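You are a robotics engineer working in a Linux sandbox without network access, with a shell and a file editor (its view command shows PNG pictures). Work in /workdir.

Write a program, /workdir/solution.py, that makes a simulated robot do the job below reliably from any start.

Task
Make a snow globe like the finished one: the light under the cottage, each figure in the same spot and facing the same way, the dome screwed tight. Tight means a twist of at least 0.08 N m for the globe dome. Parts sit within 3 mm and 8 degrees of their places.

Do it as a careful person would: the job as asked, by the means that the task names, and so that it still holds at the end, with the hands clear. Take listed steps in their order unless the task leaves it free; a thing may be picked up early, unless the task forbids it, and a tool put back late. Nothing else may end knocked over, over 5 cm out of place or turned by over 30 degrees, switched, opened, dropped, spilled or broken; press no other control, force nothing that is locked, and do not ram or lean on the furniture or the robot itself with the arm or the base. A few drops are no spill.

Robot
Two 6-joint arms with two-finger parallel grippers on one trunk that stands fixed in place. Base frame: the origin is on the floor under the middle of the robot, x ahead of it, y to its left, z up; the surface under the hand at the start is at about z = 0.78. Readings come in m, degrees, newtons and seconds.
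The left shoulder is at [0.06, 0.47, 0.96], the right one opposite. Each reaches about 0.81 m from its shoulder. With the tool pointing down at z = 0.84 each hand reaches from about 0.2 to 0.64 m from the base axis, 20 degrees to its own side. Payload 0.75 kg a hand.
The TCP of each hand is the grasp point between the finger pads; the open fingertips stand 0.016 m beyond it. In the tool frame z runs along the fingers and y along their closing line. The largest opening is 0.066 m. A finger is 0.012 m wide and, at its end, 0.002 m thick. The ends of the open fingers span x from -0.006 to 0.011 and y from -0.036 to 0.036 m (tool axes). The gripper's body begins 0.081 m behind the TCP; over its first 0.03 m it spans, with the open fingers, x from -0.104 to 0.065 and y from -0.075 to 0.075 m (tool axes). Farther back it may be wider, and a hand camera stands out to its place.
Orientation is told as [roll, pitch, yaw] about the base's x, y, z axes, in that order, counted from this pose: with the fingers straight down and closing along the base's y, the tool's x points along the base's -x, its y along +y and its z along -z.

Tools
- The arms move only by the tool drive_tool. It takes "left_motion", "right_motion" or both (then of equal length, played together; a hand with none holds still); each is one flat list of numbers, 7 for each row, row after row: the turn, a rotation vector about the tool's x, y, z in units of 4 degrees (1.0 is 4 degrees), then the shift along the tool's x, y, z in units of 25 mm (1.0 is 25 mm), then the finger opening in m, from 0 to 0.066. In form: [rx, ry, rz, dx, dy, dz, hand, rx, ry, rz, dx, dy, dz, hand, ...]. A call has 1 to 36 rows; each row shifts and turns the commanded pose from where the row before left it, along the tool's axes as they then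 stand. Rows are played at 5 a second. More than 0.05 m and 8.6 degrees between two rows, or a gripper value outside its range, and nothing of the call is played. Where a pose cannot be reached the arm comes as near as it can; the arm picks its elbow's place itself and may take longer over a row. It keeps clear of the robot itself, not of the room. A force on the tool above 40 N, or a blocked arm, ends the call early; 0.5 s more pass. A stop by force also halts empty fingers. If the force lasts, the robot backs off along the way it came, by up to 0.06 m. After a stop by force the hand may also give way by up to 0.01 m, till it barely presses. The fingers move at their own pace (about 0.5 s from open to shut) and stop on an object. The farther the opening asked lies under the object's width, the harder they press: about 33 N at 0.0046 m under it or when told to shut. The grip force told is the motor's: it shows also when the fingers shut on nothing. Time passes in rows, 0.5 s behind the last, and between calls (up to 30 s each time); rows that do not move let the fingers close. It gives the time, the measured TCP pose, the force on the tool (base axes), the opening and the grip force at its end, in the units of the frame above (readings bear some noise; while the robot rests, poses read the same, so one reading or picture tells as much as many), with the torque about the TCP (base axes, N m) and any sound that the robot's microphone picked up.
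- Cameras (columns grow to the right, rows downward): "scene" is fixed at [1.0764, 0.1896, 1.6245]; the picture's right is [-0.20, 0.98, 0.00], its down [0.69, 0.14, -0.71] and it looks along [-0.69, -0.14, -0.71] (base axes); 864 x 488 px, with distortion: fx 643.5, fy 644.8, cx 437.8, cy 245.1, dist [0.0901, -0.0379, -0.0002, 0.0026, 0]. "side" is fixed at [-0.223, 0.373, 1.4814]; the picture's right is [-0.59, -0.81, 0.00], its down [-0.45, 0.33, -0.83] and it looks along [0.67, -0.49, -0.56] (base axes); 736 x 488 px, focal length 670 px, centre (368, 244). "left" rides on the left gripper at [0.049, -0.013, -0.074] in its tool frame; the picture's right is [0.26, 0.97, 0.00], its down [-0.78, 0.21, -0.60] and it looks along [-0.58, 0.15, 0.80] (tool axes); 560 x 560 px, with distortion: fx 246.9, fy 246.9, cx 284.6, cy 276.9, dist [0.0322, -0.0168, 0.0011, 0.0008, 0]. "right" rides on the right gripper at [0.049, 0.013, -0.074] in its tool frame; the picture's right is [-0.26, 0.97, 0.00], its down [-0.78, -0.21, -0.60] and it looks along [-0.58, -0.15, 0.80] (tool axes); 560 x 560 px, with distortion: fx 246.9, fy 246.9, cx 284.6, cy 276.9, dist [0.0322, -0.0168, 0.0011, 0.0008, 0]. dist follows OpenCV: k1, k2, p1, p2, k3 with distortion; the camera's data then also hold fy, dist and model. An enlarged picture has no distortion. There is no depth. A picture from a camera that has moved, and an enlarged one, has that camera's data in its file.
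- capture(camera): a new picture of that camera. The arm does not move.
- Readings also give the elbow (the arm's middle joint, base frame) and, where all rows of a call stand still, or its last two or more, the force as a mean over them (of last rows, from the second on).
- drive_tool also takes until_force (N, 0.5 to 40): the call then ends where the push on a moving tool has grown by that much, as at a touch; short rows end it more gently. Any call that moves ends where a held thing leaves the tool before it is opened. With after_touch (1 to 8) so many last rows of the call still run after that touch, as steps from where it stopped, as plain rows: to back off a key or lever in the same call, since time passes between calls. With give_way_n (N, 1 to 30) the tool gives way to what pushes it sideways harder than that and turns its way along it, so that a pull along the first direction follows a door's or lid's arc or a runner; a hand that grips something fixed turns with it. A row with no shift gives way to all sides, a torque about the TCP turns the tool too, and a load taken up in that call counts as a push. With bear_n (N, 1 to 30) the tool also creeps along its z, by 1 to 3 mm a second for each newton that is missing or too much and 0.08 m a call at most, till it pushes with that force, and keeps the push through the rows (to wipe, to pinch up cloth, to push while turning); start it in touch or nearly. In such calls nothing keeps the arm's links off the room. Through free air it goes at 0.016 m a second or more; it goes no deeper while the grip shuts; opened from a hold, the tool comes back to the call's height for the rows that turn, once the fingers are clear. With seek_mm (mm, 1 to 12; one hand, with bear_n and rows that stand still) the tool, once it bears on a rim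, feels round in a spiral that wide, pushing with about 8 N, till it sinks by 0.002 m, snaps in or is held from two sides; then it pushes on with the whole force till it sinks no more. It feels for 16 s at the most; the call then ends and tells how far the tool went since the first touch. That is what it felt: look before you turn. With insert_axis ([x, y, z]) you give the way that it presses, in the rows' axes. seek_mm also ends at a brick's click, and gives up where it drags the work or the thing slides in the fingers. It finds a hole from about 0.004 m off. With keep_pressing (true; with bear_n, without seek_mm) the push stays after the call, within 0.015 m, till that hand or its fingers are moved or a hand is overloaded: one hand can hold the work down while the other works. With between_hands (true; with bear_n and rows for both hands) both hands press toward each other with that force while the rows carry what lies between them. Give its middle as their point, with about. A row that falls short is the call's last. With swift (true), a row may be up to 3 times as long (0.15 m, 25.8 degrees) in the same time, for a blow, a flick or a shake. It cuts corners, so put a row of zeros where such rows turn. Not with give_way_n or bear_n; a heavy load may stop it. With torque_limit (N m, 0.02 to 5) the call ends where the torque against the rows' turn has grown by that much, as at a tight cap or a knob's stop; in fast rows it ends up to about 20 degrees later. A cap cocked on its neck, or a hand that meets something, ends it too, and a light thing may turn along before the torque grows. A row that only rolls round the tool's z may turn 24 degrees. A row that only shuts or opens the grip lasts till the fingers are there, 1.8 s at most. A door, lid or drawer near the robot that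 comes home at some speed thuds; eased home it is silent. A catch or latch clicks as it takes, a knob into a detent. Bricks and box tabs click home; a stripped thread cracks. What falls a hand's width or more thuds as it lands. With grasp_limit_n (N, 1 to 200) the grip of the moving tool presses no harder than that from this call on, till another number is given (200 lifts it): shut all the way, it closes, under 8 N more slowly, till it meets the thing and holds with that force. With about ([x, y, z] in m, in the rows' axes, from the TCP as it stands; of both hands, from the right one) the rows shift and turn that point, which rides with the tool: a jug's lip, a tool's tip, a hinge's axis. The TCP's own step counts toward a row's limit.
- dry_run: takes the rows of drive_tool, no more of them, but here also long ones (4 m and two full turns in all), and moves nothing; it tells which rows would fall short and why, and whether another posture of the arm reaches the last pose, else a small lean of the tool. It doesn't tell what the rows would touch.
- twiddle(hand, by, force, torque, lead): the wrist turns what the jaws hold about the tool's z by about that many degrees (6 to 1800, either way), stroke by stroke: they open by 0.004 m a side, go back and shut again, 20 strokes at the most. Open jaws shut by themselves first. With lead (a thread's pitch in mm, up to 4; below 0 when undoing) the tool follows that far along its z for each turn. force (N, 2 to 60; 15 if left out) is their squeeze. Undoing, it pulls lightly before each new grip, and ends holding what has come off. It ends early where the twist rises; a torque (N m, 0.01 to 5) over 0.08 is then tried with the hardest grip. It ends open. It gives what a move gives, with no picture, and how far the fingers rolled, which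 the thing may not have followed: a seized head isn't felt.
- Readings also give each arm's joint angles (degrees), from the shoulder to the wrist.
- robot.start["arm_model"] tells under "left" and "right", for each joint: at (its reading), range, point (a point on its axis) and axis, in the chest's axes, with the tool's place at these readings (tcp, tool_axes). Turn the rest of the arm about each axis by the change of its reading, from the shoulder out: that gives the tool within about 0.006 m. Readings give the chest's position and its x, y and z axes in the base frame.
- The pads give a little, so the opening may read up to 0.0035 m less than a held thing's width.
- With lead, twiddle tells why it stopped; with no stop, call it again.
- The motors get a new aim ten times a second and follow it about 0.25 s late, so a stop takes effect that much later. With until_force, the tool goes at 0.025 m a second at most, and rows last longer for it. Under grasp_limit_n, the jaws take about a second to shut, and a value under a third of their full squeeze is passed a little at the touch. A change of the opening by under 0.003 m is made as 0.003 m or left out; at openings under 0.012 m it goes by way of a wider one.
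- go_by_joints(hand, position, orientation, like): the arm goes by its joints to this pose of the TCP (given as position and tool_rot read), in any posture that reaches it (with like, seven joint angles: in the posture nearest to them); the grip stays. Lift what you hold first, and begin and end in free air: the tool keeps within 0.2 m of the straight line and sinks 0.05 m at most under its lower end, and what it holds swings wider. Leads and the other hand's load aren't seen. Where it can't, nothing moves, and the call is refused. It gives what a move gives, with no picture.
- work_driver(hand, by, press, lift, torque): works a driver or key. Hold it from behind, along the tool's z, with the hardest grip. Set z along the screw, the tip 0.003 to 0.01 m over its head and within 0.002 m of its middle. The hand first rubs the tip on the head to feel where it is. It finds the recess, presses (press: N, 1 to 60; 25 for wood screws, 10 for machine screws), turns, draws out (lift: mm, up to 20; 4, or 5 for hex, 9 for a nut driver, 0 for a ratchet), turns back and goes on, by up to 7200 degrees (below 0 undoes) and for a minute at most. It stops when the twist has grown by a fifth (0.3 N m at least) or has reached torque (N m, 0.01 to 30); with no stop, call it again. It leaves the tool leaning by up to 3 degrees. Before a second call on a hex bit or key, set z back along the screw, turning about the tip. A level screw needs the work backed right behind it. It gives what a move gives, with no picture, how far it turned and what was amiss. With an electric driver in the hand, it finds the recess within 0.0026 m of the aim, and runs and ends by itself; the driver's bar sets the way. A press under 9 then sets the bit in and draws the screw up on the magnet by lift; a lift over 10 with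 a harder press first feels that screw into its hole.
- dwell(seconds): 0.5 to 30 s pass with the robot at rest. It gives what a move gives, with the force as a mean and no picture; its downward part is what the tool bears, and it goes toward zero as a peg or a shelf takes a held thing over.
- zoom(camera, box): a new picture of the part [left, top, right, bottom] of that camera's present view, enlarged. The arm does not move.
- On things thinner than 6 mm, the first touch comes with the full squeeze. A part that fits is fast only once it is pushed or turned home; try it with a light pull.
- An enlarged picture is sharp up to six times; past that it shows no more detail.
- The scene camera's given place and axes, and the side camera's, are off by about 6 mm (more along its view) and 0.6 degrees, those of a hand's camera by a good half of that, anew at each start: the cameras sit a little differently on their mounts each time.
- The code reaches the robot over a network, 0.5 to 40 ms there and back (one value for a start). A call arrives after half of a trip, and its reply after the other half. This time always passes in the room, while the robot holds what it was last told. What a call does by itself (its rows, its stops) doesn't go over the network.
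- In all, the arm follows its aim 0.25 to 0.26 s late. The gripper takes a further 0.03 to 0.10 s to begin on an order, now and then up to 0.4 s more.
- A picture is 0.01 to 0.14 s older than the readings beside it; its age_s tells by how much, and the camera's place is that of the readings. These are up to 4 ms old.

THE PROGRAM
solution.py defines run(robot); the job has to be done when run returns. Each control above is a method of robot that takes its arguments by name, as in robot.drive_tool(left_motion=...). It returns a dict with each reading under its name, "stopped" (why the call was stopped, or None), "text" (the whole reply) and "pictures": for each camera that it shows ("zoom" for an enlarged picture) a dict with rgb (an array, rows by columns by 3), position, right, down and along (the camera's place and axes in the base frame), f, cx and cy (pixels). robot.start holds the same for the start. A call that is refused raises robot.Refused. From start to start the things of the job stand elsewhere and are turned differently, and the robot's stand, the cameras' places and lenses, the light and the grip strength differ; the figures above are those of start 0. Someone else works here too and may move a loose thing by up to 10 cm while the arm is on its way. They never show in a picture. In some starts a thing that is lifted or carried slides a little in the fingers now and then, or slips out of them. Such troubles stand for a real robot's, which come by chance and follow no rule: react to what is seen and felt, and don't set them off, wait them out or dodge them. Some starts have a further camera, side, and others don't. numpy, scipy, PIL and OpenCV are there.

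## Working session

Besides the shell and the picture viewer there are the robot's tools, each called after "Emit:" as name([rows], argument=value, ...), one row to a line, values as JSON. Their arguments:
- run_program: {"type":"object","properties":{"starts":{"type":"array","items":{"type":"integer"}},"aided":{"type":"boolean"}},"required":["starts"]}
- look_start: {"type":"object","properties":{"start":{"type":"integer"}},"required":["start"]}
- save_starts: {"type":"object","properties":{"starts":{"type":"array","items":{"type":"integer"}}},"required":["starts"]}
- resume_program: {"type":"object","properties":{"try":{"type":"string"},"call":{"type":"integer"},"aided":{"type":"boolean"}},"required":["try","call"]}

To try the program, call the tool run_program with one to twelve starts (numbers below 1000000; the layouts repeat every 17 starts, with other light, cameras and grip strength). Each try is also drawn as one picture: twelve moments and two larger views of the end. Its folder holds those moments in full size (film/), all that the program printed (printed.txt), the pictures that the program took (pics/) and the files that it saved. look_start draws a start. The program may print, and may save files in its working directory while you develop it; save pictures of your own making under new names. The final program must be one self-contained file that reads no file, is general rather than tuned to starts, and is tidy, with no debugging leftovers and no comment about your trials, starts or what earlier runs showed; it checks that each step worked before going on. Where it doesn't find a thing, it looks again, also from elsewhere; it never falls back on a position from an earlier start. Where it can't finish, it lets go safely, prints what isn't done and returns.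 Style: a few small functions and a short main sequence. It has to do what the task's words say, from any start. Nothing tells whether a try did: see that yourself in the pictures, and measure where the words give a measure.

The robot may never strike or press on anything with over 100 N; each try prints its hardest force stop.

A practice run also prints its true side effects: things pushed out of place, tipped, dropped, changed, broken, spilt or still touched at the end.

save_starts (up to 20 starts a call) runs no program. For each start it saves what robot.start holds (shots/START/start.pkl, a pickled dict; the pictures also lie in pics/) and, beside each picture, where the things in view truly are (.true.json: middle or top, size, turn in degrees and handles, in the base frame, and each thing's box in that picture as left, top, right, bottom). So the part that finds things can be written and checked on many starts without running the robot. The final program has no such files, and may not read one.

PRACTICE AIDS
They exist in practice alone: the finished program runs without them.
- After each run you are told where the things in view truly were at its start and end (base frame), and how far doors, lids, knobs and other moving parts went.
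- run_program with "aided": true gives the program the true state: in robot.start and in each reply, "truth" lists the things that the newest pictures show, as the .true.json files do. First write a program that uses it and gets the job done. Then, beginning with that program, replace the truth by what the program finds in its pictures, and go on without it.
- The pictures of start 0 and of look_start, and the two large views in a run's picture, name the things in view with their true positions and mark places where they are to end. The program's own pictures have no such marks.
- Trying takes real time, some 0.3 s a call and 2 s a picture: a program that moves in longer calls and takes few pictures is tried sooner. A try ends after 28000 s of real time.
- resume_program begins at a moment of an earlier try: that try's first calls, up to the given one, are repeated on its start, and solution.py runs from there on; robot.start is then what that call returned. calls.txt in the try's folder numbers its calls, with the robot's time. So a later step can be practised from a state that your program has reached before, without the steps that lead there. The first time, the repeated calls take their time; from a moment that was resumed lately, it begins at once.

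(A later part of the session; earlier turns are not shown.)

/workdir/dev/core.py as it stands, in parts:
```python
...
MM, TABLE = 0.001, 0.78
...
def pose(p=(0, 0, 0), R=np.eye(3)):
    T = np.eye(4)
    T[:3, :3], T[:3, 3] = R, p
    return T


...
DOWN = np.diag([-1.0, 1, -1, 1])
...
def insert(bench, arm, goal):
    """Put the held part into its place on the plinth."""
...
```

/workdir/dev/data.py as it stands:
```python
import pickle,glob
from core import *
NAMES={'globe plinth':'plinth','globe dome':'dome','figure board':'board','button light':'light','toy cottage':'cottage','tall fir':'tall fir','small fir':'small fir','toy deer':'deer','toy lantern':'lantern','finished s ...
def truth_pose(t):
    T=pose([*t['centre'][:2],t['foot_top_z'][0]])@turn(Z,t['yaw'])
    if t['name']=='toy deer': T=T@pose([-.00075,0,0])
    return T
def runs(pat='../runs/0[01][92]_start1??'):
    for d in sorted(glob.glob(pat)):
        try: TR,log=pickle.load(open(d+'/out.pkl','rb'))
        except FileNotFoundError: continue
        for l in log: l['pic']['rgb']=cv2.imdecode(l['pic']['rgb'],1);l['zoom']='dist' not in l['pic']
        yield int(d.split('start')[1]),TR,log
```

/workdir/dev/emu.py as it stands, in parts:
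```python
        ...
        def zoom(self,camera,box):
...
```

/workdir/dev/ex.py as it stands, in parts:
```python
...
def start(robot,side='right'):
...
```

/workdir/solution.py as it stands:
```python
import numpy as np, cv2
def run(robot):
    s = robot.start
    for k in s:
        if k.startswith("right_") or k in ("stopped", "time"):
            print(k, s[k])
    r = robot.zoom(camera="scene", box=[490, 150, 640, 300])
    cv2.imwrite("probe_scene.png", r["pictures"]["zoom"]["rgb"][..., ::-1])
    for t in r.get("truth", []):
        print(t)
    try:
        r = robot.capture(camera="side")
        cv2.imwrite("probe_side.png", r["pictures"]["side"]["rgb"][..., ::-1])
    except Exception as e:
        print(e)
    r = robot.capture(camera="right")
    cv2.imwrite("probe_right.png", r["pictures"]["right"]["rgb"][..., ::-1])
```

Emit:
resume_program(try="056_start305", call=555, aided=true)

```text
start 305: the program ran to its end; ended at 929 s after 3 calls; force stops 0; side effects: globe dome is still touched; picture: runs/057_start305/film.png
truly, at the start (base frame, m): globe plinth middle [0.337, -0.065, 0.798], turned 102.0 degrees; button light middle [0.409, 0.109, 0.792], turned -25.0 degrees; toy cottage middle [0.276, 0.155, 0.795], turned -171.0 degrees; tall fir middle [0.5, 0.066, 0.818], turned -114.0 degrees; small fir middle [0.263, 0.264, 0.807], turned 59.0 degrees; toy deer middle [0.325, 0.202, 0.81], turned -90.0 degrees; toy lantern middle [0.395, 0.258, 0.819], turned -90.0 degrees; globe dome middle [0.351, -0.227, 0.85], turned -96.0 degrees; figure board middle [0.36, 0.203, 0.788], turned -90.0 degrees; fox card middle [0.579, 0.377, 0.781], turned -48.0 degrees; frosted paper sprig middle [0.604, 0.401, 0.78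], turned 45.0 degrees; paper hat cutout middle [0.576, 0.478, 0.781], turned 101.0 degrees; paper deer cutout middle [0.627, 0.382, 0.781], turned 23.0 degrees; paper leaf middle [0.636, 0.385, 0.78], turned 85.0 degrees; paper baubles cutout middle [0.627, 0.457, 0.782], turned -131.0 degrees; plywood sledge shape middle [0.611, 0.492, 0.783], turned 70.0 degrees
truly, at the end (base frame, m): globe plinth middle [0.337, -0.064, 0.798], turned 103.0 degrees; button light middle [0.316, -0.069, 0.817], turned -160.0 degrees; toy cottage middle [0.316, -0.069, 0.833], turned 102.0 degrees; tall fir middle [0.338, -0.1, 0.844], turned -92.0 degrees; small fir middle [0.322, -0.03, 0.833], turned -177.0 degrees; toy deer middle [0.368, -0.071, 0.83], turned 103.0 degrees; toy lantern middle [0.362, -0.035, 0.839], turned -96.0 degrees; globe dome middle [0.339, -0.061, 0.883], turned 17.0 degrees; figure board middle [0.36, 0.201, 0.788], turned -89.0 degrees; clear wrapper middle [0.587, 0.072, 0.785], its own corners [[0.553, 0.076, 0.78], [0.561, 0.051, 0.78], [0.62, 0.075, 0.78], [0.615, 0.089, 0.781]], 72% lying open; paste spatula middle [0.676, -0.006, 0.787], turned -147.0 degrees; small sorting dish middle [0.625, -0.19, 0.793], turned -90.0 degrees; soft dusting brush middle [0.524, -0.31, 0.785], turned -87.0 degrees; finished snow globe middle [0.344, -0.396, 0.863], turned -105.0 degrees; flat paintbrush middle [0.559, -0.3, 0.785], turned -82.0 degrees; fine paintbrush middle [0.65, 0.05, 0.783], turned 23.0 degrees
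ight_elbow [0.1631, -0.3211, 1.2069]
{'name': 'globe plinth', 'centre': [0.337, -0.064, 0.798], 'size': [0.132, 0.132, 0.036], 'yaw': 103.0, 'tilt': 0, 'foot_top_z': [0.78, 0.816]}
{'name': 'button light', 'centre': [0.316, -0.069, 0.817], 'size': [0.016, 0.016, 0.024], 'yaw': -160.0, 'tilt': 0, 'foot_top_z': [0.805, 0.829]}
{'name': 'toy cottage', 'centre': [0.316, -0.069, 0.833], 'size': [0.038, 0.032, 0.041], 'yaw': 102.0, 'tilt': 0, 'foot_top_z': [0.812, 0.853]}
{'name': 'tall fir', 'centre': [0.338, -0.1, 0.844], 'size': [0.026, 0.026, 0.076], 'yaw': -92.0, 'tilt': 0, 'foot_top_z': [0.807, 0.882]}
{'name': 'small fir', 'centre': [0.322, -0.03, 0.833], 'size': [0.022, 0.022, 0.054], 'yaw': -177.0, 'tilt': 0, 'foot_top_z': [0.807, 0.86]}
{'name': 'toy deer', 'centre': [0.368, -0.071, 0.83], 'size': [0.03, 0.008, 0.047], 'yaw': 103.0, 'tilt': 0, 'foot_top_z': [0.807, 0.854]}
{'name': 'toy lantern', 'centre': [0.362, -0.035, 0.839], 'size': [0.014, 0.014, 0.066], 'yaw': -96.0, 'tilt': 0, 'foot_top_z': [0.806, 0.872]}
{'name': 'globe dome', 'centre': [0.339, -0.061, 0.883], 'size': [0.12, 0.12, 0.141], 'yaw': 17.0, 'tilt': 3, 'foot_top_z': [0.809, 0.958]}
{'name': 'figure board', 'centre': [0.36, 0.201, 0.788], 'size': [0.17, 0.125, 0.016], 'yaw': -89.0, 'tilt': 0, 'foot_top_z': [0.78, 0.796]}
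{'name': 'clear wrapper', 'centre': [0.587, 0.072, 0.785], 'corners': [[0.619, 0.073, 0.787], [0.615, 0.089, 0.781], [0.553, 0.076, 0.78], [0.561, 0.051, 0.78]], 'top_z': 0.793, 'own_corners': [[0.553, 0.076, 0.78], [0.561, 0.051, 0.78], [0.62, 0.075, 0.78], [0.615, 0.089, 0.781]], 'lies_open': 0.72}
{'name': 'paste spatula', 'centre': [0.676, -0.006, 0.787], 'size': [0.248, 0.028, 0.015], 'yaw': -147.0, 'tilt': 0, 'foot_top_z': [0.78, 0.795]}
{'name': 'small sorting dish', 'centre': [0.625, -0.19, 0.793], 'size': [0.084, 0.082, 0.026], 'yaw': -90.0, 'tilt': 0, 'foot_top_z': [0.78, 0.805]}
{'name': 'soft dusting brush', 'centre': [0.524, -0.31, 0.785], 'size': [0.17, 0.023, 0.011], 'yaw': -87.0, 'tilt': 9, 'foot_top_z': [0.778, 0.793]}
{'name': 'finished snow globe', 'centre': [0.344, -0.396, 0.863], 'size': [0.132, 0.132, 0.166], 'yaw': -105.0, 'tilt': 0, 'foot_top_z': [0.78, 0.946]}
{'name': 'flat paintbrush', 'centre': [0.559, -0.3, 0.785], 'size': [0.19, 0.014, 0.009], 'yaw': -82.0, 'tilt': 9, 'foot_top_z': [0.779, 0.79]}
{'name': 'fine paintbrush', 'centre': [0.65, 0.05, 0.783], 'size': [0.18, 0.006, 0.006], 'yaw': 23.0, 'tilt': 9, 'foot_top_z': [0.779, 0.787]}
```

```bash
cd /workdir; head -12 runs/057_start305/printed.txt; awk '$1>=545 && $1<=563' runs/056_start305/calls.txt | tr '\n' ';'; grep -n "THREAD\b" src/*.py | head -3; sed -i 's/    for t in r.get("truth", \[\]):/    for t in r.get("truth", [])[:8]:/' solution.py
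```

```text
stopped None
time 928.5
right_position [0.3439, -0.0598, 0.9512]
right_tool_rot [-0.8, -6.7, 58.3]
right_ft_force [-6.7, -8.3, 6.8]
right_torque [-0.48, 0.19, -0.01]
right_grip_width 0.0246
right_finger_force 27.3
right_joint angles [55.5, 25.1, 0.0, 75.9, -0.5, 72.4, -2.7]
right_elbow [0.1631, -0.3211, 1.2069]
{'name': 'globe plinth', 'centre': [0.337, -0.064, 0.798], 'size': [0.132, 0.132, 0.036], 'yaw': 103.0, 'tilt': 0, 'foot_top_z': [0.78, 0.816]}
{'name': 'button light', 'centre': [0.316, -0.069, 0.817], 'size': [0.016, 0.016, 0.024], 'yaw': -160.0, 'tilt': 0, 'foot_top_z': [0.805, 0.829]}
545 909.1 s drive_tool;546 911.8 s drive_tool;547 914.5 s drive_tool;548 917.4 s drive_tool;549 920.4 s drive_tool;550 922.3 s drive_tool;551 922.3 s zoom;552 922.7 s zoom;553 928.1 s drive_tool;554 928.1 s zoom;555 928.5 s zoom;556 932.9 s drive_tool;557 934.6 s drive_tool;558 936.8 s drive_tool;559 938.1 s drive_tool;560 938.1 s zoom;561 938.5 s zoom;562 942.2 s drive_tool;563 947.6 s drive_tool;src/a_geom.py:188:THREAD, PITCH = 6.5 * MM, 4 * MM                   # how high above its seat the loose dome rests, and its way in one turn
src/g_skills.py:66:    expected = lambda: raised(bench.seat(name), THREAD * (name == "dome"))
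src/g_skills.py:176:    rim, floor = RIMS.get(arm.load, 9.5) * MM, THREAD * (arm.load == "dome")
```

Emit:
resume_program(try="056_start305", call=557, aided=true)

```text
start 305: the program ran to its end; ended at 935 s after 3 calls; force stops 0; side effects: none; picture: runs/058_start305/film.png
truly, at the start (base frame, m): globe plinth middle [0.337, -0.065, 0.798], turned 102.0 degrees; button light middle [0.409, 0.109, 0.792], turned -25.0 degrees; toy cottage middle [0.276, 0.155, 0.795], turned -171.0 degrees; tall fir middle [0.5, 0.066, 0.818], turned -114.0 degrees; small fir middle [0.263, 0.264, 0.807], turned 59.0 degrees; toy deer middle [0.325, 0.202, 0.81], turned -90.0 degrees; toy lantern middle [0.395, 0.258, 0.819], turned -90.0 degrees; globe dome middle [0.351, -0.227, 0.85], turned -96.0 degrees; figure board middle [0.36, 0.203, 0.788], turned -90.0 degrees; fox card middle [0.579, 0.377, 0.781], turned -48.0 degrees; frosted paper sprig middle [0.604, 0.401, 0.78], turned 45.0 degrees; paper hat cutout middle [0.576, 0.478, 0.781], turned 101.0 degrees; paper deer cutout middle [0.627, 0.382, 0.781], turned 23.0 degrees; paper leaf middle [0.636, 0.385, 0.78], turned 85.0 degrees; paper baubles cutout middle [0.627, 0.457, 0.782], turned -131.0 degrees; plywood sledge shape middle [0.611, 0.492, 0.783], turned 70.0 degrees
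truly, at the end (base frame, m): globe plinth middle [0.339, -0.053, 0.798], turned 109.0 degrees; button light middle [0.321, -0.063, 0.818], turned -114.0 degrees; toy cottage middle [0.304, -0.067, 0.837], turned 114.0 degrees; tall fir middle [0.347, -0.083, 0.845], turned -82.0 degrees; small fir middle [0.32, -0.022, 0.833], turned -176.0 degrees; toy deer middle [0.37, -0.056, 0.83], turned 110.0 degrees; toy lantern middle [0.361, -0.022, 0.839], turned -86.0 degrees; globe dome middle [0.339, -0.053, 0.882], turned 9.0 degrees; figure board middle [0.36, 0.201, 0.788], turned -89.0 degrees; clear wrapper middle [0.587, 0.072, 0.785], its own corners [[0.553, 0.076, 0.78], [0.561, 0.051, 0.78], [0.62, 0.075, 0.78], [0.615, 0.089, 0.781]], 72% lying open; paste spatula middle [0.676, -0.006, 0.787], turned -147.0 degrees; small sorting dish middle [0.625, -0.19, 0.793], turned -90.0 degrees; soft dusting brush middle [0.524, -0.31, 0.785], turned -87.0 degrees; finished snow globe middle [0.344, -0.396, 0.863], turned -105.0 degrees; flat paintbrush middle [0.559, -0.3, 0.785], turned -82.0 degrees; fine paintbrush middle [0.65, 0.05, 0.783], turned 23.0 degrees
stopped None
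time 934.6
right_position [0.3444, -0.0606, 0.9517]
right_tool_rot [-0.6, -6.5, 58.3]
right_ft_force [1.1, 2.4, 1.3]
right_mean force [0.94, 2.25, 1.05]
right_torque [-0.16, -0.02, 0.0]
right_grip_width 0.0376
right_finger_force 0.1
right_joint angles [55.3, 25.1, 0.0, 75.7, -0.2, 72.7, -2.9]
right_elbow [0.1631, -0.3211, 1.2059]
{'name': 'globe plinth', 'centre': [0.339, -0.053, 0.798], 'size': [0.132, 0.132, 0.036], 'yaw': 109.0, 'tilt': 0, 'foot_top_z': [0.78, 0.816]}
{'name': 'toy cottage', 'centre': [0.304, -0.067, 0.837], 'size': [0.038, 0.032, 0.041], 'yaw': 114.0, 'tilt': 49, 'foot_top_z': [0.81, 0.865]}
{'name': 'tall fir', 'centre': [0.347, -0.083, 0.845], 'size': [0.026, 0.026, 0.076], 'yaw': -82.0, 'tilt': 13, 'foot_top_z': [0.804, 0.886]}
{'name': 'small fir', 'centre': [0.32, -0.022, 0.833], 'size': [0.022, 0.022, 0.054], 'yaw': -176.0, 'tilt': 0, 'foot_top_z': [0.806, 0.86]}
{'name': 'toy deer', 'centre': [0.37, -0.056, 0.83], 'size': [0.03, 0.008, 0.047], 'yaw': 110.0, 'tilt': 0, 'foot_top_z': [0.806, 0.854]}
{'name': 'toy lantern', 'centre': [0.36, -0.022, 0.839], 'size': [0.014, 0.014, 0.066], 'yaw': -86.0, 'tilt': 1, 'foot_top_z': [0.806, 0.872]}
{'name': 'globe dome', 'centre': [0.339, -0.053, 0.882], 'size': [0.12, 0.12, 0.141], 'yaw': 9.0, 'tilt': 0, 'foot_top_z': [0.811, 0.952]}
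{'name': 'figure board', 'centre': [0.36, 0.201, 0.788], 'size': [0.17, 0.125, 0.016], 'yaw': -89.0, 'tilt': 0, 'foot_top_z': [0.78, 0.796]}
```

Emit:
resume_program(try="056_start305", call=556, aided=true)

```text
start 305: the program ran to its end; ended at 933 s after 3 calls; force stops 0; side effects: globe dome is still touched; picture: runs/059_start305/film.png
truly, at the start (base frame, m): globe plinth middle [0.337, -0.065, 0.798], turned 102.0 degrees; button light middle [0.409, 0.109, 0.792], turned -25.0 degrees; toy cottage middle [0.276, 0.155, 0.795], turned -171.0 degrees; tall fir middle [0.5, 0.066, 0.818], turned -114.0 degrees; small fir middle [0.263, 0.264, 0.807], turned 59.0 degrees; toy deer middle [0.325, 0.202, 0.81], turned -90.0 degrees; toy lantern middle [0.395, 0.258, 0.819], turned -90.0 degrees; globe dome middle [0.351, -0.227, 0.85], turned -96.0 degrees; figure board middle [0.36, 0.203, 0.788], turned -90.0 degrees; fox card middle [0.579, 0.377, 0.781], turned -48.0 degrees; frosted paper sprig middle [0.604, 0.401, 0.78], turned 45.0 degrees; paper hat cutout middle [0.576, 0.478, 0.781], turned 101.0 degrees; paper deer cutout middle [0.627, 0.382, 0.781], turned 23.0 degrees; paper leaf middle [0.636, 0.385, 0.78], turned 85.0 degrees; paper baubles cutout middle [0.627, 0.457, 0.782], turned -131.0 degrees; plywood sledge shape middle [0.611, 0.492, 0.783], turned 70.0 degrees
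truly, at the end (base frame, m): globe plinth middle [0.337, -0.064, 0.798], turned 103.0 degrees; toy cottage middle [0.316, -0.069, 0.832], turned 102.0 degrees; tall fir middle [0.338, -0.1, 0.844], turned -92.0 degrees; small fir middle [0.322, -0.03, 0.833], turned -177.0 degrees; toy deer middle [0.368, -0.071, 0.83], turned 103.0 degrees; toy lantern middle [0.362, -0.035, 0.839], turned -96.0 degrees; globe dome middle [0.34, -0.062, 0.884], turned 17.0 degrees; figure board middle [0.36, 0.201, 0.788], turned -89.0 degrees; clear wrapper middle [0.587, 0.072, 0.785], its own corners [[0.553, 0.076, 0.78], [0.561, 0.051, 0.78], [0.62, 0.075, 0.78], [0.615, 0.089, 0.781]], 72% lying open; paste spatula middle [0.676, -0.006, 0.787], turned -147.0 degrees; small sorting dish middle [0.625, -0.19, 0.793], turned -90.0 degrees; soft dusting brush middle [0.524, -0.31, 0.785], turned -87.0 degrees; finished snow globe middle [0.344, -0.396, 0.863], turned -105.0 degrees; flat paintbrush middle [0.559, -0.3, 0.785], turned -82.0 degrees; fine paintbrush middle [0.65, 0.05, 0.783], turned 23.0 degrees; paper hat cutout middle [0.576, 0.478, 0.781], turned 101.0 degrees
stopped None
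time 932.9
right_position [0.3447, -0.0605, 0.9518]
right_tool_rot [-0.7, -6.5, 58.4]
right_ft_force [-11.5, -14.2, -6.4]
right_torque [0.31, -0.3, -0.01]
right_grip_width 0.0246
right_finger_force 26.5
right_joint angles [55.3, 25.1, 0.0, 75.7, -0.4, 72.7, -2.9]
right_elbow [0.1631, -0.3209, 1.2061]
{'name': 'globe plinth', 'centre': [0.337, -0.064, 0.798], 'size': [0.132, 0.132, 0.036], 'yaw': 103.0, 'tilt': 0, 'foot_top_z': [0.78, 0.816]}
{'name': 'toy cottage', 'centre': [0.316, -0.069, 0.832], 'size': [0.038, 0.032, 0.041], 'yaw': 102.0, 'tilt': 0, 'foot_top_z': [0.812, 0.853]}
{'name': 'tall fir', 'centre': [0.338, -0.1, 0.844], 'size': [0.026, 0.026, 0.076], 'yaw': -92.0, 'tilt': 0, 'foot_top_z': [0.806, 0.882]}
{'name': 'small fir', 'centre': [0.322, -0.03, 0.833], 'size': [0.022, 0.022, 0.054], 'yaw': -177.0, 'tilt': 0, 'foot_top_z': [0.806, 0.86]}
{'name': 'toy deer', 'centre': [0.368, -0.071, 0.83], 'size': [0.03, 0.008, 0.047], 'yaw': 103.0, 'tilt': 0, 'foot_top_z': [0.806, 0.854]}
{'name': 'toy lantern', 'centre': [0.362, -0.035, 0.839], 'size': [0.014, 0.014, 0.066], 'yaw': -96.0, 'tilt': 0, 'foot_top_z': [0.806, 0.872]}
{'name': 'globe dome', 'centre': [0.34, -0.062, 0.884], 'size': [0.12, 0.12, 0.141], 'yaw': 17.0, 'tilt': 3, 'foot_top_z': [0.809, 0.959]}
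{'name': 'figure board', 'centre': [0.36, 0.201, 0.788], 'size': [0.17, 0.125, 0.016], 'yaw': -89.0, 'tilt': 0, 'foot_top_z': [0.78, 0.796]}
```

```bash
cd /workdir; cat dev/harness.py; cat dev/pecks.sh; sed 's/  */ /g' runs/054_start237/log.txt | grep -n "dome" | tail -30 | cut -c1-260
```

```text
import sys,os,time,pickle,traceback
import core
from core import *
from data import NAMES,truth_pose
from dv import draw
np.set_printoptions(precision=1,suppress=True,linewidth=200,floatmode='fixed')
F=open('log.txt','w');N=[0];S={'b':None,'fits':[]}
def log(*a):
    b=S['b'];t=max(x.reply['time'] for x in b.arms) if b else 0
    print(f'{t:5.0f}',*a,file=F,flush=True)
def snap(tag,view,items,others=()):
    N[0]+=1;cv2.imwrite(f'v{N[0]:03d}_{tag.replace(" ","")}.jpg',draw(view,items,others,crop=False,size=560));return N[0]
def truth(r):
    out={}
    for t in r.get('truth',[]):
        if t['name'] in NAMES:
            out[NAMES[t['name']]]=truth_pose(t);S.setdefault('raw',{})[NAMES[t['name']]]=t
    return out
D=np.array([1e3,1e3,1e3,57.3,57.3,57.3])
def wrap(obj,name):
    def deco(fn):
        old=getattr(obj,name);setattr(obj,name,lambda *a,**k:fn(old,*a,**k))
    return deco
@wrap(core.Bench,'__init__')
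def _(old,self,robot): old(self,robot);S['b']=self
@wrap(core,'refine')
def _(old,view,shape,T,*a,**k):
    r=old(view,shape,T,*a,**k);S['fits'].append((view,shape,r[0],r[1]));return r
def told(arm,name):
    th=truth(arm.reply)
    if name in th and 'plinth' in th:
        t=S['raw'][name];p=place(inv(th['plinth']),np.array(t['centre']))/MM-SEATS[name]-SHAPES[name].middle/MM
        return f"TRUE rel {p} yaw {(t['yaw']-S['raw']['plinth']['yaw']+180)%360-180:.0f} tilt {t['tilt']} pl {S['raw']['plinth']['centre'][:2]} {S['raw']['plinth']['yaw']}"
    return ''
@wrap(core,'sight')
def _(old,bench,arm,name,reach,*a):
    S['then']=(arm.tool[:3,3]-S.get('at',0))/MM;S['fits']=[];s0=arm.shoulder.copy();T0=bench.things[name];H=arm.held;T1=lambda:bench.things.get(name,S['fits'][0][2])
    try: return old(bench,arm,name,reach,*a)
    finally:
      if S['fits']:
        v,sh,T,q=max([f for f in S['fits'] if f[1] is bench.shapes[name]],key=lambda f:f[3]);items=[(sh,T1())];x=''
        if arm.load and len(S['fits'])>1 and 'plinth' in bench.things:
            items.append((SHAPES[arm.load],arm.tool@arm.held));rel=inv(bench.seat(arm.load))@arm.tool@arm.held
            x=f"held {S.get('like',(0,0))[1]:.2f} moved {norm(step_to(H,arm.held)[:3])/MM:.1f},{norm(step_to(H,arm.held)[3:])*57:.1f} rel {rel[:3,3]/MM} tilt {rel[:2,2]*57}"+(f" yaw {heading(rel[:2,0]):.1f}" if arm.load not in ROUND else '')+f" Fz {arm.reply[arm.side+'_ft_force'][2]} miss {S['miss']} then {S['then']}"
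        n=snap(name,v,items)
        log(f' v{n} {name} {q:.2f} shift',(arm.shoulder-s0)[:2]/MM,x or step_to(T0,T1())*D)
@wrap(core,'likeliest')
def _(old,*a): S['like']=old(*a);return S['like']
@wrap(core,'plan')
def _(old,arms,room,name,*a):
    t=time.time();m=old(arms,room,name,*a)
    if m is None: log('== no plan',name);return m
    l=[np.degrees(np.arctan2(-T[2,0],-T[2,2])) for T in(m.start@m.grasp,m.goal@m.grasp)]
    log('==',name,m.arm.side,'lean',np.round(l),'w',m.width,'from',m.start[:3,3].round(3).tolist(),'to','seat' if m.final else m.goal[:3,3].round(3).tolist(),f'{time.time()-t:.1f}s');return m
@wrap(core,'prepare')
def _(old,bench,arm): old(bench,arm);log(' prepared',arm.side,'cam',arm.camera_shift/MM,'off',arm.offsets,'sh',(arm.shoulder-arm.base)/MM)
@wrap(core.Arm,'find_fingers')
def _(old,arm):
    S['fits']=[];old(arm);f=S['fits'];log(' fingers',*[f'{T[:3,3]/MM} {q:.2f}' for _,_,T,q in f[-3:]],'rival',max([q for _,_,T,q in f if norm(T[:3,3]+arm.camera_shift)>3*MM],default=0).round(2))
@wrap(core.Arm,'grip')
def _(old,arm,opening,**k):
    old(arm,opening,**k)
    if opening==0: log(' gap',round(arm.gap/MM,1),'F',arm.reply[arm.side+'_finger_force'],'miss',S.get('miss'),'trim',arm.trim/MM)
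@wrap(core.Arm,'alight')
def _(old,arm,T,*a,**k): old(arm,T,*a,**k);S['miss']=(arm.tool-T)[:3,3]/MM;S['at']=arm.tool[:3,3]-arm.shoulder;S['at']=arm.tool[:3,3]
@wrap(core.Arm,'note')
def _(old,arm,r):
    old(arm,r)
    if S['b']:
        for l in r.get('text','').split('\n'):
            if 'sound' in l or 'heard' in l or 'reach' in l or l.startswith('stopped'): log(' !!',l[:200])
@wrap(core,'let_go')
def _(old,arm,*a):
    name=arm.load;x=told(arm,name) if name else '';old(arm,*a)
    if name and x: log(' before letting go',x);log(' after',told(arm,name))
@wrap(core,'check_seat')
def _(old,bench,arm,name):
    try: return old(bench,arm,name)
    finally:
        v,sh,T,q=S['fits'][-1];T,q=S.get('like',(T,q))
        if sh is SHAPES[name]: o=inv(bench.seat(name))@T;log(f' v{snap("seat"+name,v,[(sh,T)])} SEAT {name} {q:.2f}',o[:3,3]/MM,f'tilt {angle(o[:3,2],Z):.1f} yaw {heading(o[:,0]):.1f}')
@wrap(core,'find')
def _(old,bench,name,view,look):
    S['ex']=[];T=old(bench,name,view,look);best=max([e for e in S['ex'] if e[0] is not view] or S['ex'] or [None],key=lambda e:e and e[1])
    if best: N[0]+=1;cv2.imwrite(f'v{N[0]:03d}_find{name.replace(" ","")}.jpg',draw(best[0],[(bench.shapes[name],best[2])],size=400))
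    x=f"{name[:3]} {'MISS' if T is None else ''}{best[1]*100 if best else 0:.0f}"
    if T is not None: x+=f' {T[0,3]:.3f},{T[1,3]:.3f},{(T[2,3]-TABLE)/MM:.0f}'+(f' y{heading(T[:,0]):.0f}' if name not in ROUND else '')+(f' tilt{angle(T[:3,2],Z):.0f}' if T[2,2]<.99 else '')
    S['found'].append(x);return T
@wrap(core,'examine')
def _(old,bench,name,view,*a): r=old(bench,name,view,*a);S['ex'].append((view,*r));return r
@wrap(core,'survey')
def _(old,bench):
    S['found']=[];S['fits']=[]
    try: old(bench)
    finally:
        S['fits']=[];S['ex']=[]
        if S['found']: log('SURVEY',f'v{N[0]}',' | '.join(S['found']))
@wrap(core,'twist')
def _(old,arm,poses,tw):
    n=len(tw);r=old(arm,poses,tw);truth(arm.reply);d,p=(S.get('raw',{}).get(n,dict(yaw=0,centre=[0,0,0],tilt=0)) for n in('dome','plinth'))
    log(' twists',*[round(t*100) for t in tw[n:]],r,'Fz',arm.reply[arm.side+'_ft_force'][2],'dome',d['centre'][2],'pl',p['yaw'],p['centre'][:2]);return r
@wrap(core,'screw')
def _(old,bench):
    try: old(bench)
    finally:
        if 'dome' in bench.things: log(' twists height',round((bench.things['dome']-bench.seat('dome'))[2,3]/MM,1))
def final(robot):
    r=robot.capture(camera='scene');th=truth(r)
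    if 'plinth' not in th: return
    o=[]
    for n in SEATS:
        if n in th:
            t=S['raw'][n];p=place(inv(th['plinth']),np.array(t['centre']))/MM-SEATS[n]-SHAPES[n].middle/MM;y=(t['yaw']-S['raw']['plinth']['yaw']+180)%360-180
            o.append(n[:3]+(' ok' if norm(p)<2.2 and t['tilt']<4 and (n in ROUND or abs(y)<4) else f" BAD {p} yaw {y:.0f} tilt {t['tilt']}"))
    log('FINAL',*o,'plinth',S['raw']['plinth']['centre'][:2],S['raw']['plinth']['yaw'])
# ---- dumps and checkpoints
import copy
S['calls']=0;S['holds']=[];S['lags']=[]
class Counting:
    def __init__(s,r): s.r=r;s.start=r.start;s.Refused=r.Refused
    def __getattr__(s,k):
        def f(**a):
            S['calls']+=1;r=getattr(s.r,k)(**a)
            if k=='zoom': S['pic']=r['pictures']['zoom']
            return r
        return f
@wrap(core,'check_hold')
def _(old,arm,*nearby):
    d=dict(load=arm.load,tool=arm.tool,held=arm.held,gap=arm.gap,plinth=nearby[0][1] if nearby else None,seated=list(S['b'].done),truth=arm.reply.get('truth'),n=N[0]+1)
    S['holds'].append(d)
    try: old(arm,*nearby);d['after']=arm.held
    finally:
        v=S['fits'][-1][0];T,q=S['like'];d.update(png=cv2.imencode('.jpg',S['pic']['rgb'],[1,97])[1],pic={k:v for k,v in S['pic'].items() if k!='rgb'},frame=v.frame.copy(),share=q)
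        cv2.imwrite(f'v{N[0]+1:03d}h.jpg',draw(v,[(SHAPES[arm.load],T)],crop=False,size=400))
@wrap(core.Arm,'follow')
def _(old,arm,path,*a,**k):
    before=arm.read.copy();old(arm,path,*a,**k);S['lags'].append((arm.side,arm.load,arm.aim.copy(),arm.read.copy(),arm.way.copy(),before,arm.reply[arm.side+'_ft_force'],arm.reply[arm.side+'_torque']))
def checkpoint(bench,tag):
    st=dict(things=copy.deepcopy(bench.things),seated=list(bench.done),arms=[{k:copy.deepcopy(v) for k,v in vars(a).items() if k not in('robot','lens')} for a in bench.arms],calls=S['calls'])
    for a in st['arms']: a['reply']={k:v for k,v in a['reply'].items() if k!='pictures'}
    pickle.dump(st,open(f"cp{S['calls']}.pkl",'wb'));log('CP',S['calls'],tag)
@wrap(core,'survey')
def _(old,bench): checkpoint(bench,'survey');old(bench)
@wrap(core,'screw')
def _(old,bench,*a): checkpoint(bench,'screw');return old(bench,*a)
def resume(robot,folder,call):
    """make the next Bench take over the state at that checkpoint"""
    import dv
    robot.start['pictures']={c:dv.load(sorted(__import__('glob').glob(f'/workdir/runs/*{folder[3:]}/pics/000_{c}.png'))[-1][:-4]) for c in('scene','left','right')}
    robot.start.setdefault('arm_model',pickle.load(open('/workdir/shots/0/start.pkl','rb'))['arm_model'])
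    S['calls']=call;f=f'/workdir/runs/{folder}/cp{call}.pkl'
    if not os.path.exists(f): return
    st=pickle.load(open(f,'rb'))
    @wrap(core.Bench,'__init__')
    def _(old,self,robot):
        old(self,robot)
        for n in st['seated']: self.take_in(n)
        self.things=st['things']
        for a,d in zip(self.arms,st['arms']): vars(a).update(d)
def run(robot,main=None):
    import builtins
    core.print=lambda *a:(log('PRINT',*a),builtins.print(*a))
    try: (main or core.run)(Counting(robot))
    except Exception: log(traceback.format_exc());raise
    finally:
        if S.get('tw'): log(' twists',S['tw'])
        pickle.dump((S['holds'],S['lags']),open('dump.pkl','wb'))
    final(robot);log('END')

def part(folder,call,steps=None,main=None):
    def go(robot):
        resume(robot,folder,call)
        if steps: core.STEPS[:]=core.STEPS[core.STEPS.index(steps[0]):core.STEPS.index(steps[-1])+1]
        run(robot,main)
    return go
#!/bin/bash
# one line per move: pecks, seat check, troubles
cd /workdir; n=$(ls runs | tail -1 | cut -d_ -f1)
for d in runs/${n}_*; do echo; echo "#### $d"; sed 's/  */ /g; s/-0\.0\b/0/g; s/\[ /[/g; s/tall fir/tall/; s/small fir/small/' $d/log.txt | awk '
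/ == /{l=$6" "$7; gsub(/\.0/,"",l); printf "\n%s %s %s%s%s: ",$1,$3,substr($4,1,1),l,($0~/to seat/?"":" relay"); next}
/ gap /{ if (match($0,/miss \[[^]]*\]/)) printf "g%s%s ",$3,substr($0,RSTART+5,RLENGTH-5)}
/held/{ if (match($0,/rel \[[^]]*\]/)) {r=substr($0,RSTART+5,RLENGTH-6); split(r,a," "); if (a[3]<11.9) printf "(%s) ",r}}
/SEAT/{printf "SEAT %s ",$5}
/MISS/{printf "\n  %s ",substr($0,1,200)}
/PRINT|twists|FINAL|Error|!!/{printf "\n  %s ",substr($0,1,200)}' | cut -c1-300; done
136: 821 == dome right lean [10.0 10.0] w 0.0262 from [0.353, -0.227, 0.78] to seat 0.2s
137: 826 v88 dome 0.55 shift [-0.1 0.6] [ 0.0 0.0 -1.2 -0.2 -0.3 7.2]
138: 832 v89 dome 0.59 shift [1.3 0.0] [ 0.0 0.0 -0.1 0.1 0.0 -0.1]
149: 914 v97 SEAT dome 0.51 [-0.2 0.2 7.1] tilt 0.2 yaw 0.9
152: 927 v98 dome 0.46 shift [-5.5 -1.8] [ 0.0 0.0 -0.1 -0.1 -0.4 -7.4]
153: 936 v99 dome 0.51 shift [ 0.5 -0.0] [ 0.0 0.0 -0.2 -0.0 0.1 0.7]
155: 974 twists 8 7 7 9 10 11 8 9 3 8 12 4 5 1 6 6 7 4 5 5 6 7 0 5 5 False Fz 16.6 dome 0.879 pl 102.0 [0.338, -0.064]
156: 988 v100 dome 0.54 shift [-0.1 -1.1] [ 0.0 0.0 -3.0 -0.0 0.1 9.5]
157: 994 v101 dome 0.53 shift [0.2 0.1] [ 0.0 0.0 -0.3 -0.0 -0.1 0.2]
159: 1025 twists 7 8 6 5 10 10 11 8 4 4 2 4 3 4 11 8 5 0 6 17 36 True Fz 21.2 dome 0.876 pl 99.0 [0.338, -0.063]
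160: 1038 v102 dome 0.57 shift [-0.5 -1.1] [ 0.0 0.0 -2.7 -0.0 0.0 1.6]
161: 1042 v103 dome 0.55 shift [ 0.1 -0.1] [ 0.0 0.0 -0.1 0.0 -0.0 0.1]
163: 1053 twists 35 True Fz 22.0 dome 0.876 pl 99.0 [0.338, -0.063]
164: 1058 v104 dome 0.54 shift [-0.2 0.3] [ 0.0 0.0 0.3 -0.0 0.0 1.3]
```

```bash
cd /workdir; cat > dev/t60.py <<'F'
import glob,re
rows=[]
for f in sorted(glob.glob('/workdir/runs/*/log.txt')):
    L=[re.sub(r' +',' ',l).replace('[ ','[') for l in open(f)]
    for i,l in enumerate(L):
        if 'SEAT dome' in l:
            b=[x for x in L[max(0,i-6):i] if 'before letting' in x]
            a=[x for x in L[max(0,i-6):i] if ' after ' in x]
            h=[x for x in L[max(0,i-7):i] if 'held' in x]
            if b and a and h:
                g=lambda s:re.search(r'rel (\[.*?\]) yaw (\S+) tilt (\S+) pl (\[.*?\]) (\S+)',s)
                B,A=g(b[-1]),g(a[-1])
                if not(A and B): continue
                pb,pa=eval(B[4]),eval(A[4])
                H=re.search(r'rel (\[.*?\]) tilt (\[.*?\]) Fz (\S+)',h[-1])
                dy=(float(A[2])-float(B[2])+180)%360-180
                print(f.split('/')[-2][:3],f.split('start')[-1][:-8],'est',H[1],H[2],'Fz',H[3],'| true',B[1],'t',B[3],'-> z',A[1].split()[-1][:-1],'t',A[3],f'| jump {1000*((pb[0]-pa[0])**2+(pb[1]-pa[1])**2)**.5:.0f} plyaw {float(A[5])-float(B[5]):.0f} rel {dy:.0f}')
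F
python3 dev/t60.py | tail -75
```

```text
038 110 est [2.0 -4.0 7.3] [-0.8 1.1] Fz 4.9 | true [0.0 -0.0 6.5] t 1 -> z 6.5 t 0 | jump 0 plyaw 0 rel 0
041 207 est [0.3 0.1 6.9] [0.4 -0.0] Fz 13.5 | true [-1.1 -0.9 8.5] t 1 -> z 6.5 t 0 | jump 1 plyaw 1 rel 0
041 208 est [0.0 -0.4 7.4] [0.4 -0.4] Fz 14.2 | true [-0.1 1.0 6.5] t 0 -> z 6.5 t 0 | jump 0 plyaw 1 rel -1
041 219 est [0.2 -0.3 7.0] [0.1 -0.4] Fz 18.4 | true [-0.0 1.0 6.5] t 0 -> z 6.5 t 0 | jump 0 plyaw 0 rel 0
043 204 est [-0.4 -0.2 7.5] [-0.6 -0.3] Fz 5.7 | true [0.0 0.0 6.5] t 0 -> z 6.5 t 0 | jump 0 plyaw 0 rel 0
043 209 est [-0.2 0.6 7.3] [-0.0 0.4] Fz 12.2 | true [0.4 -2.2 6.5] t 1 -> z 6.5 t 0 | jump 0 plyaw 1 rel -1
043 210 est [-0.2 0.1 7.1] [-0.3 0.3] Fz 14.2 | true [1.2 -0.7 6.5] t 1 -> z 6.5 t 0 | jump 0 plyaw 0 rel 0
044 211 est [-0.2 -0.1 7.1] [-0.0 0.0] Fz 10.7 | true [-0.0 0.0 6.5] t 0 -> z 6.5 t 0 | jump 0 plyaw 0 rel -1
044 215 est [0.1 -0.2 6.3] [-0.1 -0.6] Fz 11.0 | true [0.0 0.0 6.5] t 0 -> z 6.5 t 0 | jump 0 plyaw 1 rel -1
045 213 est [0.3 -0.3 7.0] [0.3 -0.2] Fz 9.5 | true [0.0 0.0 6.5] t 0 -> z 6.5 t 0 | jump 1 plyaw 0 rel 0
045 214 est [-0.4 -0.0 7.0] [-0.4 0.1] Fz 20.1 | true [0.1 1.0 6.5] t 1 -> z 6.5 t 0 | jump 1 plyaw 0 rel 0
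045 215 est [0.2 -0.3 7.0] [-0.0 -0.5] Fz 11.0 | true [-0.0 0.0 6.5] t 0 -> z 6.5 t 0 | jump 0 plyaw 0 rel 0
046 216 est [-0.1 -0.1 8.3] [1.3 0.8] Fz 10.8 | true [2.1 1.9 7.5] t 2 -> z 6.5 t 0 | jump 0 plyaw 0 rel 0
046 217 est [0.0 -0.2 6.5] [-0.0 -0.1] Fz 9.6 | true [-1.3 1.8 8.5] t 2 -> z 6.5 t 0 | jump 1 plyaw 0 rel 0
046 218 est [-0.2 -0.1 6.7] [-0.1 -0.1] Fz 15.5 | true [0.9 -0.4 6.5] t 1 -> z 6.5 t 0 | jump 0 plyaw -1 rel 1
047 219 est [0.0 -0.3 8.1] [-1.3 1.5] Fz 10.1 | true [-3.0 1.9 8.5] t 2 -> z 6.5 t 0 | jump 0 plyaw 1 rel -1
047 220 est [-0.1 0.3 6.9] [0.0 0.4] Fz 8.9 | true [0.0 0.0 6.5] t 0 -> z 6.5 t 0 | jump 0 plyaw 0 rel 0
047 222 est [0.2 -0.4 6.6] [-0.0 -0.2] Fz 14.7 | true [-0.1 1.0 6.5] t 1 -> z 6.5 t 0 | jump 1 plyaw 1 rel -1
049 228 est [-0.4 -0.1 6.8] [-0.3 -0.2] Fz 15.2 | true [2.0 0.0 8.5] t 1 -> z 6.5 t 0 | jump 0 plyaw 0 rel 0
049 233 est [-0.2 -0.2 6.8] [-0.3 -0.3] Fz 10.6 | true [0.0 1.0 7.5] t 1 -> z 6.5 t 0 | jump 0 plyaw 0 rel 0
049 235 est [-0.3 -0.1 6.9] [-0.2 0.2] Fz 11.3 | true [0.9 -0.4 6.5] t 1 -> z 6.5 t 0 | jump 1 plyaw 1 rel -1
050 226 est [-0.4 0.2 7.0] [-0.4 0.1] Fz 9.0 | true [1.9 -0.6 8.5] t 1 -> z 6.5 t 0 | jump 0 plyaw 0 rel 0
050 230 est [-0.0 -0.3 8.3] [-1.1 2.1] Fz 10.9 | true [-2.9 2.2 8.5] t 3 -> z 6.5 t 0 | jump 0 plyaw 1 rel -1
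050 241 est [0.3 0.2 6.5] [0.3 0.1] Fz 17.2 | true [-1.0 0.0 6.5] t 1 -> z 6.5 t 0 | jump 0 plyaw 0 rel 0
051 227 est [-0.3 0.4 6.7] [-0.3 0.3] Fz 11.0 | true [1.0 0.0 6.5] t 1 -> z 6.5 t 0 | jump 0 plyaw 0 rel 0
051 229 est [0.5 -0.5 8.6] [-1.5 1.5] Fz 5.2 | true [-1.8 3.1 7.5] t 3 -> z 6.5 t 0 | jump 1 plyaw 0 rel 0
051 232 est [0.2 -0.3 6.8] [0.1 -0.2] Fz 6.6 | true [-2.0 0.4 8.5] t 1 -> z 6.5 t 0 | jump 0 plyaw 0 rel 0
052 231 est [-0.2 -0.3 7.0] [-0.4 -0.3] Fz 14.5 | true [1.0 -0.0 8.5] t 1 -> z 6.5 t 0 | jump 0 plyaw 0 rel 0
054 229 est [0.3 -0.4 7.3] [0.1 -0.2] Fz 6.2 | true [-1.9 2.1 8.5] t 2 -> z 6.5 t 0 | jump 0 plyaw 0 rel 0
054 234 est [0.0 -0.3 8.7] [-0.9 2.4] Fz 14.5 | true [-2.4 2.7 8.5] t 3 -> z 6.5 t 0 | jump 0 plyaw 0 rel 0
054 236 est [-0.0 -0.3 6.8] [-0.3 -0.3] Fz 9.0 | true [-1.0 0.1 6.5] t 1 -> z 6.5 t 0 | jump 0 plyaw 0 rel 0
054 237 est [-0.0 0.1 8.0] [1.0 -1.3] Fz 14.1 | true [1.7 -1.4 7.5] t 2 -> z 6.5 t 0 | jump 0 plyaw 0 rel 1
```

```bash
cd /workdir; cat > dev/probe.py <<'F'
import numpy as np, cv2
def show(robot,tag,r=None):
    z = robot.zoom(camera="scene", box=[490, 150, 640, 300])
    cv2.imwrite(f"probe_{tag}.png", z["pictures"]["zoom"]["rgb"][..., ::-1])
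    r=r or z
    T={t['name']:t for t in z['truth']}
    f=lambda n:(T[n]['centre'],T[n]['yaw'],T[n]['tilt'],T[n]['foot_top_z'][0]) if n in T else None
    print(tag,'pos',r['right_position'],'F',r['right_ft_force'],'Tq',r['right_torque'],'gap',r['right_grip_width'],r['right_finger_force'],'\n    pl',f('globe plinth'),'dome',f('globe dome'),'cot',f('toy cottage')[2:], [l for l in r['text'].split('\n') if 'sound' in l or 'heard' in l])
def still(w,n=3): return [0,0,0,0,0,0,w]*n
F
cat > solution.py <<'F'
import sys; sys.path.insert(0,'/workdir/dev')
from probe import *
def run(robot):
    for k in range(3):
        show(robot,f'dwell{k}',robot.dwell(seconds=0.5))
    for g in (15,8,4,2,1):
        show(robot,f'g{g}',robot.drive_tool(right_motion=still(0),grasp_limit_n=g))
    show(robot,'open',robot.drive_tool(right_motion=still(0.0376)))
F
```

```text
(no output)
```

Emit:
resume_program(try="056_start305", call=556, aided=true)

```text
start 305: the program ran to its end; ended at 944 s after 18 calls; force stops 0; side effects: none; picture: runs/060_start305/film.png
truly, at the start (base frame, m): globe plinth middle [0.337, -0.065, 0.798], turned 102.0 degrees; button light middle [0.409, 0.109, 0.792], turned -25.0 degrees; toy cottage middle [0.276, 0.155, 0.795], turned -171.0 degrees; tall fir middle [0.5, 0.066, 0.818], turned -114.0 degrees; small fir middle [0.263, 0.264, 0.807], turned 59.0 degrees; toy deer middle [0.325, 0.202, 0.81], turned -90.0 degrees; toy lantern middle [0.395, 0.258, 0.819], turned -90.0 degrees; globe dome middle [0.351, -0.227, 0.85], turned -96.0 degrees; figure board middle [0.36, 0.203, 0.788], turned -90.0 degrees; fox card middle [0.579, 0.377, 0.781], turned -48.0 degrees; frosted paper sprig middle [0.604, 0.401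, 0.78], turned 45.0 degrees; paper hat cutout middle [0.576, 0.478, 0.781], turned 101.0 degrees; paper deer cutout middle [0.627, 0.382, 0.781], turned 23.0 degrees; paper leaf middle [0.636, 0.385, 0.78], turned 85.0 degrees; paper baubles cutout middle [0.627, 0.457, 0.782], turned -131.0 degrees; plywood sledge shape middle [0.611, 0.492, 0.783], turned 70.0 degrees
truly, at the end (base frame, m): globe plinth middle [0.338, -0.063, 0.798], turned 103.0 degrees; toy cottage middle [0.316, -0.068, 0.832], turned 103.0 degrees; tall fir middle [0.338, -0.1, 0.844], turned -93.0 degrees; small fir middle [0.322, -0.03, 0.833], turned -178.0 degrees; toy deer middle [0.368, -0.07, 0.83], turned 103.0 degrees; toy lantern middle [0.362, -0.035, 0.839], turned -93.0 degrees; globe dome middle [0.338, -0.063, 0.882], turned 13.0 degrees; figure board middle [0.36, 0.201, 0.788], turned -89.0 degrees; clear wrapper middle [0.587, 0.072, 0.785], its own corners [[0.553, 0.076, 0.78], [0.561, 0.051, 0.78], [0.62, 0.075, 0.78], [0.615, 0.089, 0.781]], 72% lying open; paste spatula middle [0.676, -0.006, 0.787], turned -147.0 degrees; small sorting dish middle [0.625, -0.19, 0.793], turned -90.0 degrees; soft dusting brush middle [0.524, -0.31, 0.785], turned -87.0 degrees; finished snow globe middle [0.344, -0.396, 0.863], turned -105.0 degrees; flat paintbrush middle [0.559, -0.3, 0.785], turned -82.0 degrees; fine paintbrush middle [0.65, 0.05, 0.783], turned 23.0 degrees; paper hat cutout middle [0.576, 0.478, 0.781], turned 101.0 degrees
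dwell0 pos [0.345, -0.0606, 0.952] F [-9.4, -12.4, -5.9] Tq [0.26, -0.23, -0.06] gap 0.0246 26.5 
    pl ([0.337, -0.064, 0.798], 103.0, 0, 0.78) dome ([0.34, -0.062, 0.884], 17.0, 3, 0.809) cot (0, 0.812) []
dwell1 pos [0.3452, -0.0605, 0.9523] F [-9.2, -11.5, -5.5] Tq [0.24, -0.28, -0.02] gap 0.0246 26.9 
    pl ([0.337, -0.064, 0.798], 103.0, 0, 0.78) dome ([0.34, -0.062, 0.885], 17.0, 3, 0.81) cot (0, 0.812) []
dwell2 pos [0.3452, -0.0603, 0.9525] F [-6.8, -9.7, -4.3] Tq [0.24, -0.24, -0.01] gap 0.0246 27.0 
    pl ([0.337, -0.064, 0.798], 103.0, 0, 0.78) dome ([0.34, -0.062, 0.885], 17.0, 3, 0.81) cot (0, 0.812) []
g15 pos [0.3456, -0.0604, 0.9525] F [-3.4, -5.4, -1.9] Tq [-0.06, 0.15, -0.02] gap 0.0248 16.6 
    pl ([0.337, -0.064, 0.798], 103.0, 0, 0.78) dome ([0.341, -0.062, 0.885], 17.0, 3, 0.81) cot (0, 0.812) []
g8 pos [0.3459, -0.0606, 0.9526] F [-2.5, -3.9, -1.2] Tq [-0.04, 0.16, -0.01] gap 0.025 8.8 
    pl ([0.337, -0.064, 0.798], 103.0, 0, 0.78) dome ([0.341, -0.062, 0.885], 17.0, 3, 0.81) cot (0, 0.812) []
g4 pos [0.3456, -0.0603, 0.9527] F [-6.2, -5.5, -3.0] Tq [0.06, -0.13, -0.02] gap 0.0252 3.6 
    pl ([0.337, -0.064, 0.798], 103.0, 0, 0.78) dome ([0.34, -0.062, 0.885], 17.0, 3, 0.81) cot (0, 0.812) []
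g2 pos [0.3457, -0.0602, 0.9527] F [-4.3, -5.8, -2.7] Tq [0.04, -0.12, 0.0] gap 0.0252 3.1 
    pl ([0.337, -0.064, 0.798], 103.0, 0, 0.78) dome ([0.341, -0.062, 0.885], 17.0, 3, 0.81) cot (0, 0.812) []
g1 pos [0.346, -0.0615, 0.9527] F [-8.6, -14.2, -5.7] Tq [0.35, -0.18, 0.01] gap 0.0252 2.6 
    pl ([0.337, -0.064, 0.798], 103.0, 0, 0.78) dome ([0.341, -0.063, 0.885], 16.0, 3, 0.81) cot (0, 0.812) []
open pos [0.3456, -0.0612, 0.9527] F [0.0, 3.1, 1.4] Tq [-0.22, 0.02, 0.0] gap 0.0372 0.0 
    pl ([0.338, -0.063, 0.798], 103.0, 0, 0.78) dome ([0.338, -0.063, 0.882], 13.0, 0, 0.811) cot (0, 0.812) []
```

```bash
cd /workdir; cat > solution.py <<'F'
import sys; sys.path.insert(0,'/workdir/dev')
from probe import *
from core import *
def run(robot):
    R = Rotation.from_euler("xyz", robot.start["right_tool_rot"], degrees=True).as_matrix()
    R = (pose(np.zeros(3),R)@DOWN)[:3,:3]
    show(robot,'a',robot.dwell(seconds=0.5))
    for k in range(5):
        d=R.T@np.array([-2.0,-1.6,-0.5])*MM/0.025
        show(robot,f's{k}',robot.drive_tool(right_motion=[0,0,0,*(d/3),0]*3+still(0,2)))
    show(robot,'open',robot.drive_tool(right_motion=still(0.0376)))
F
```

```text
(no output)
```

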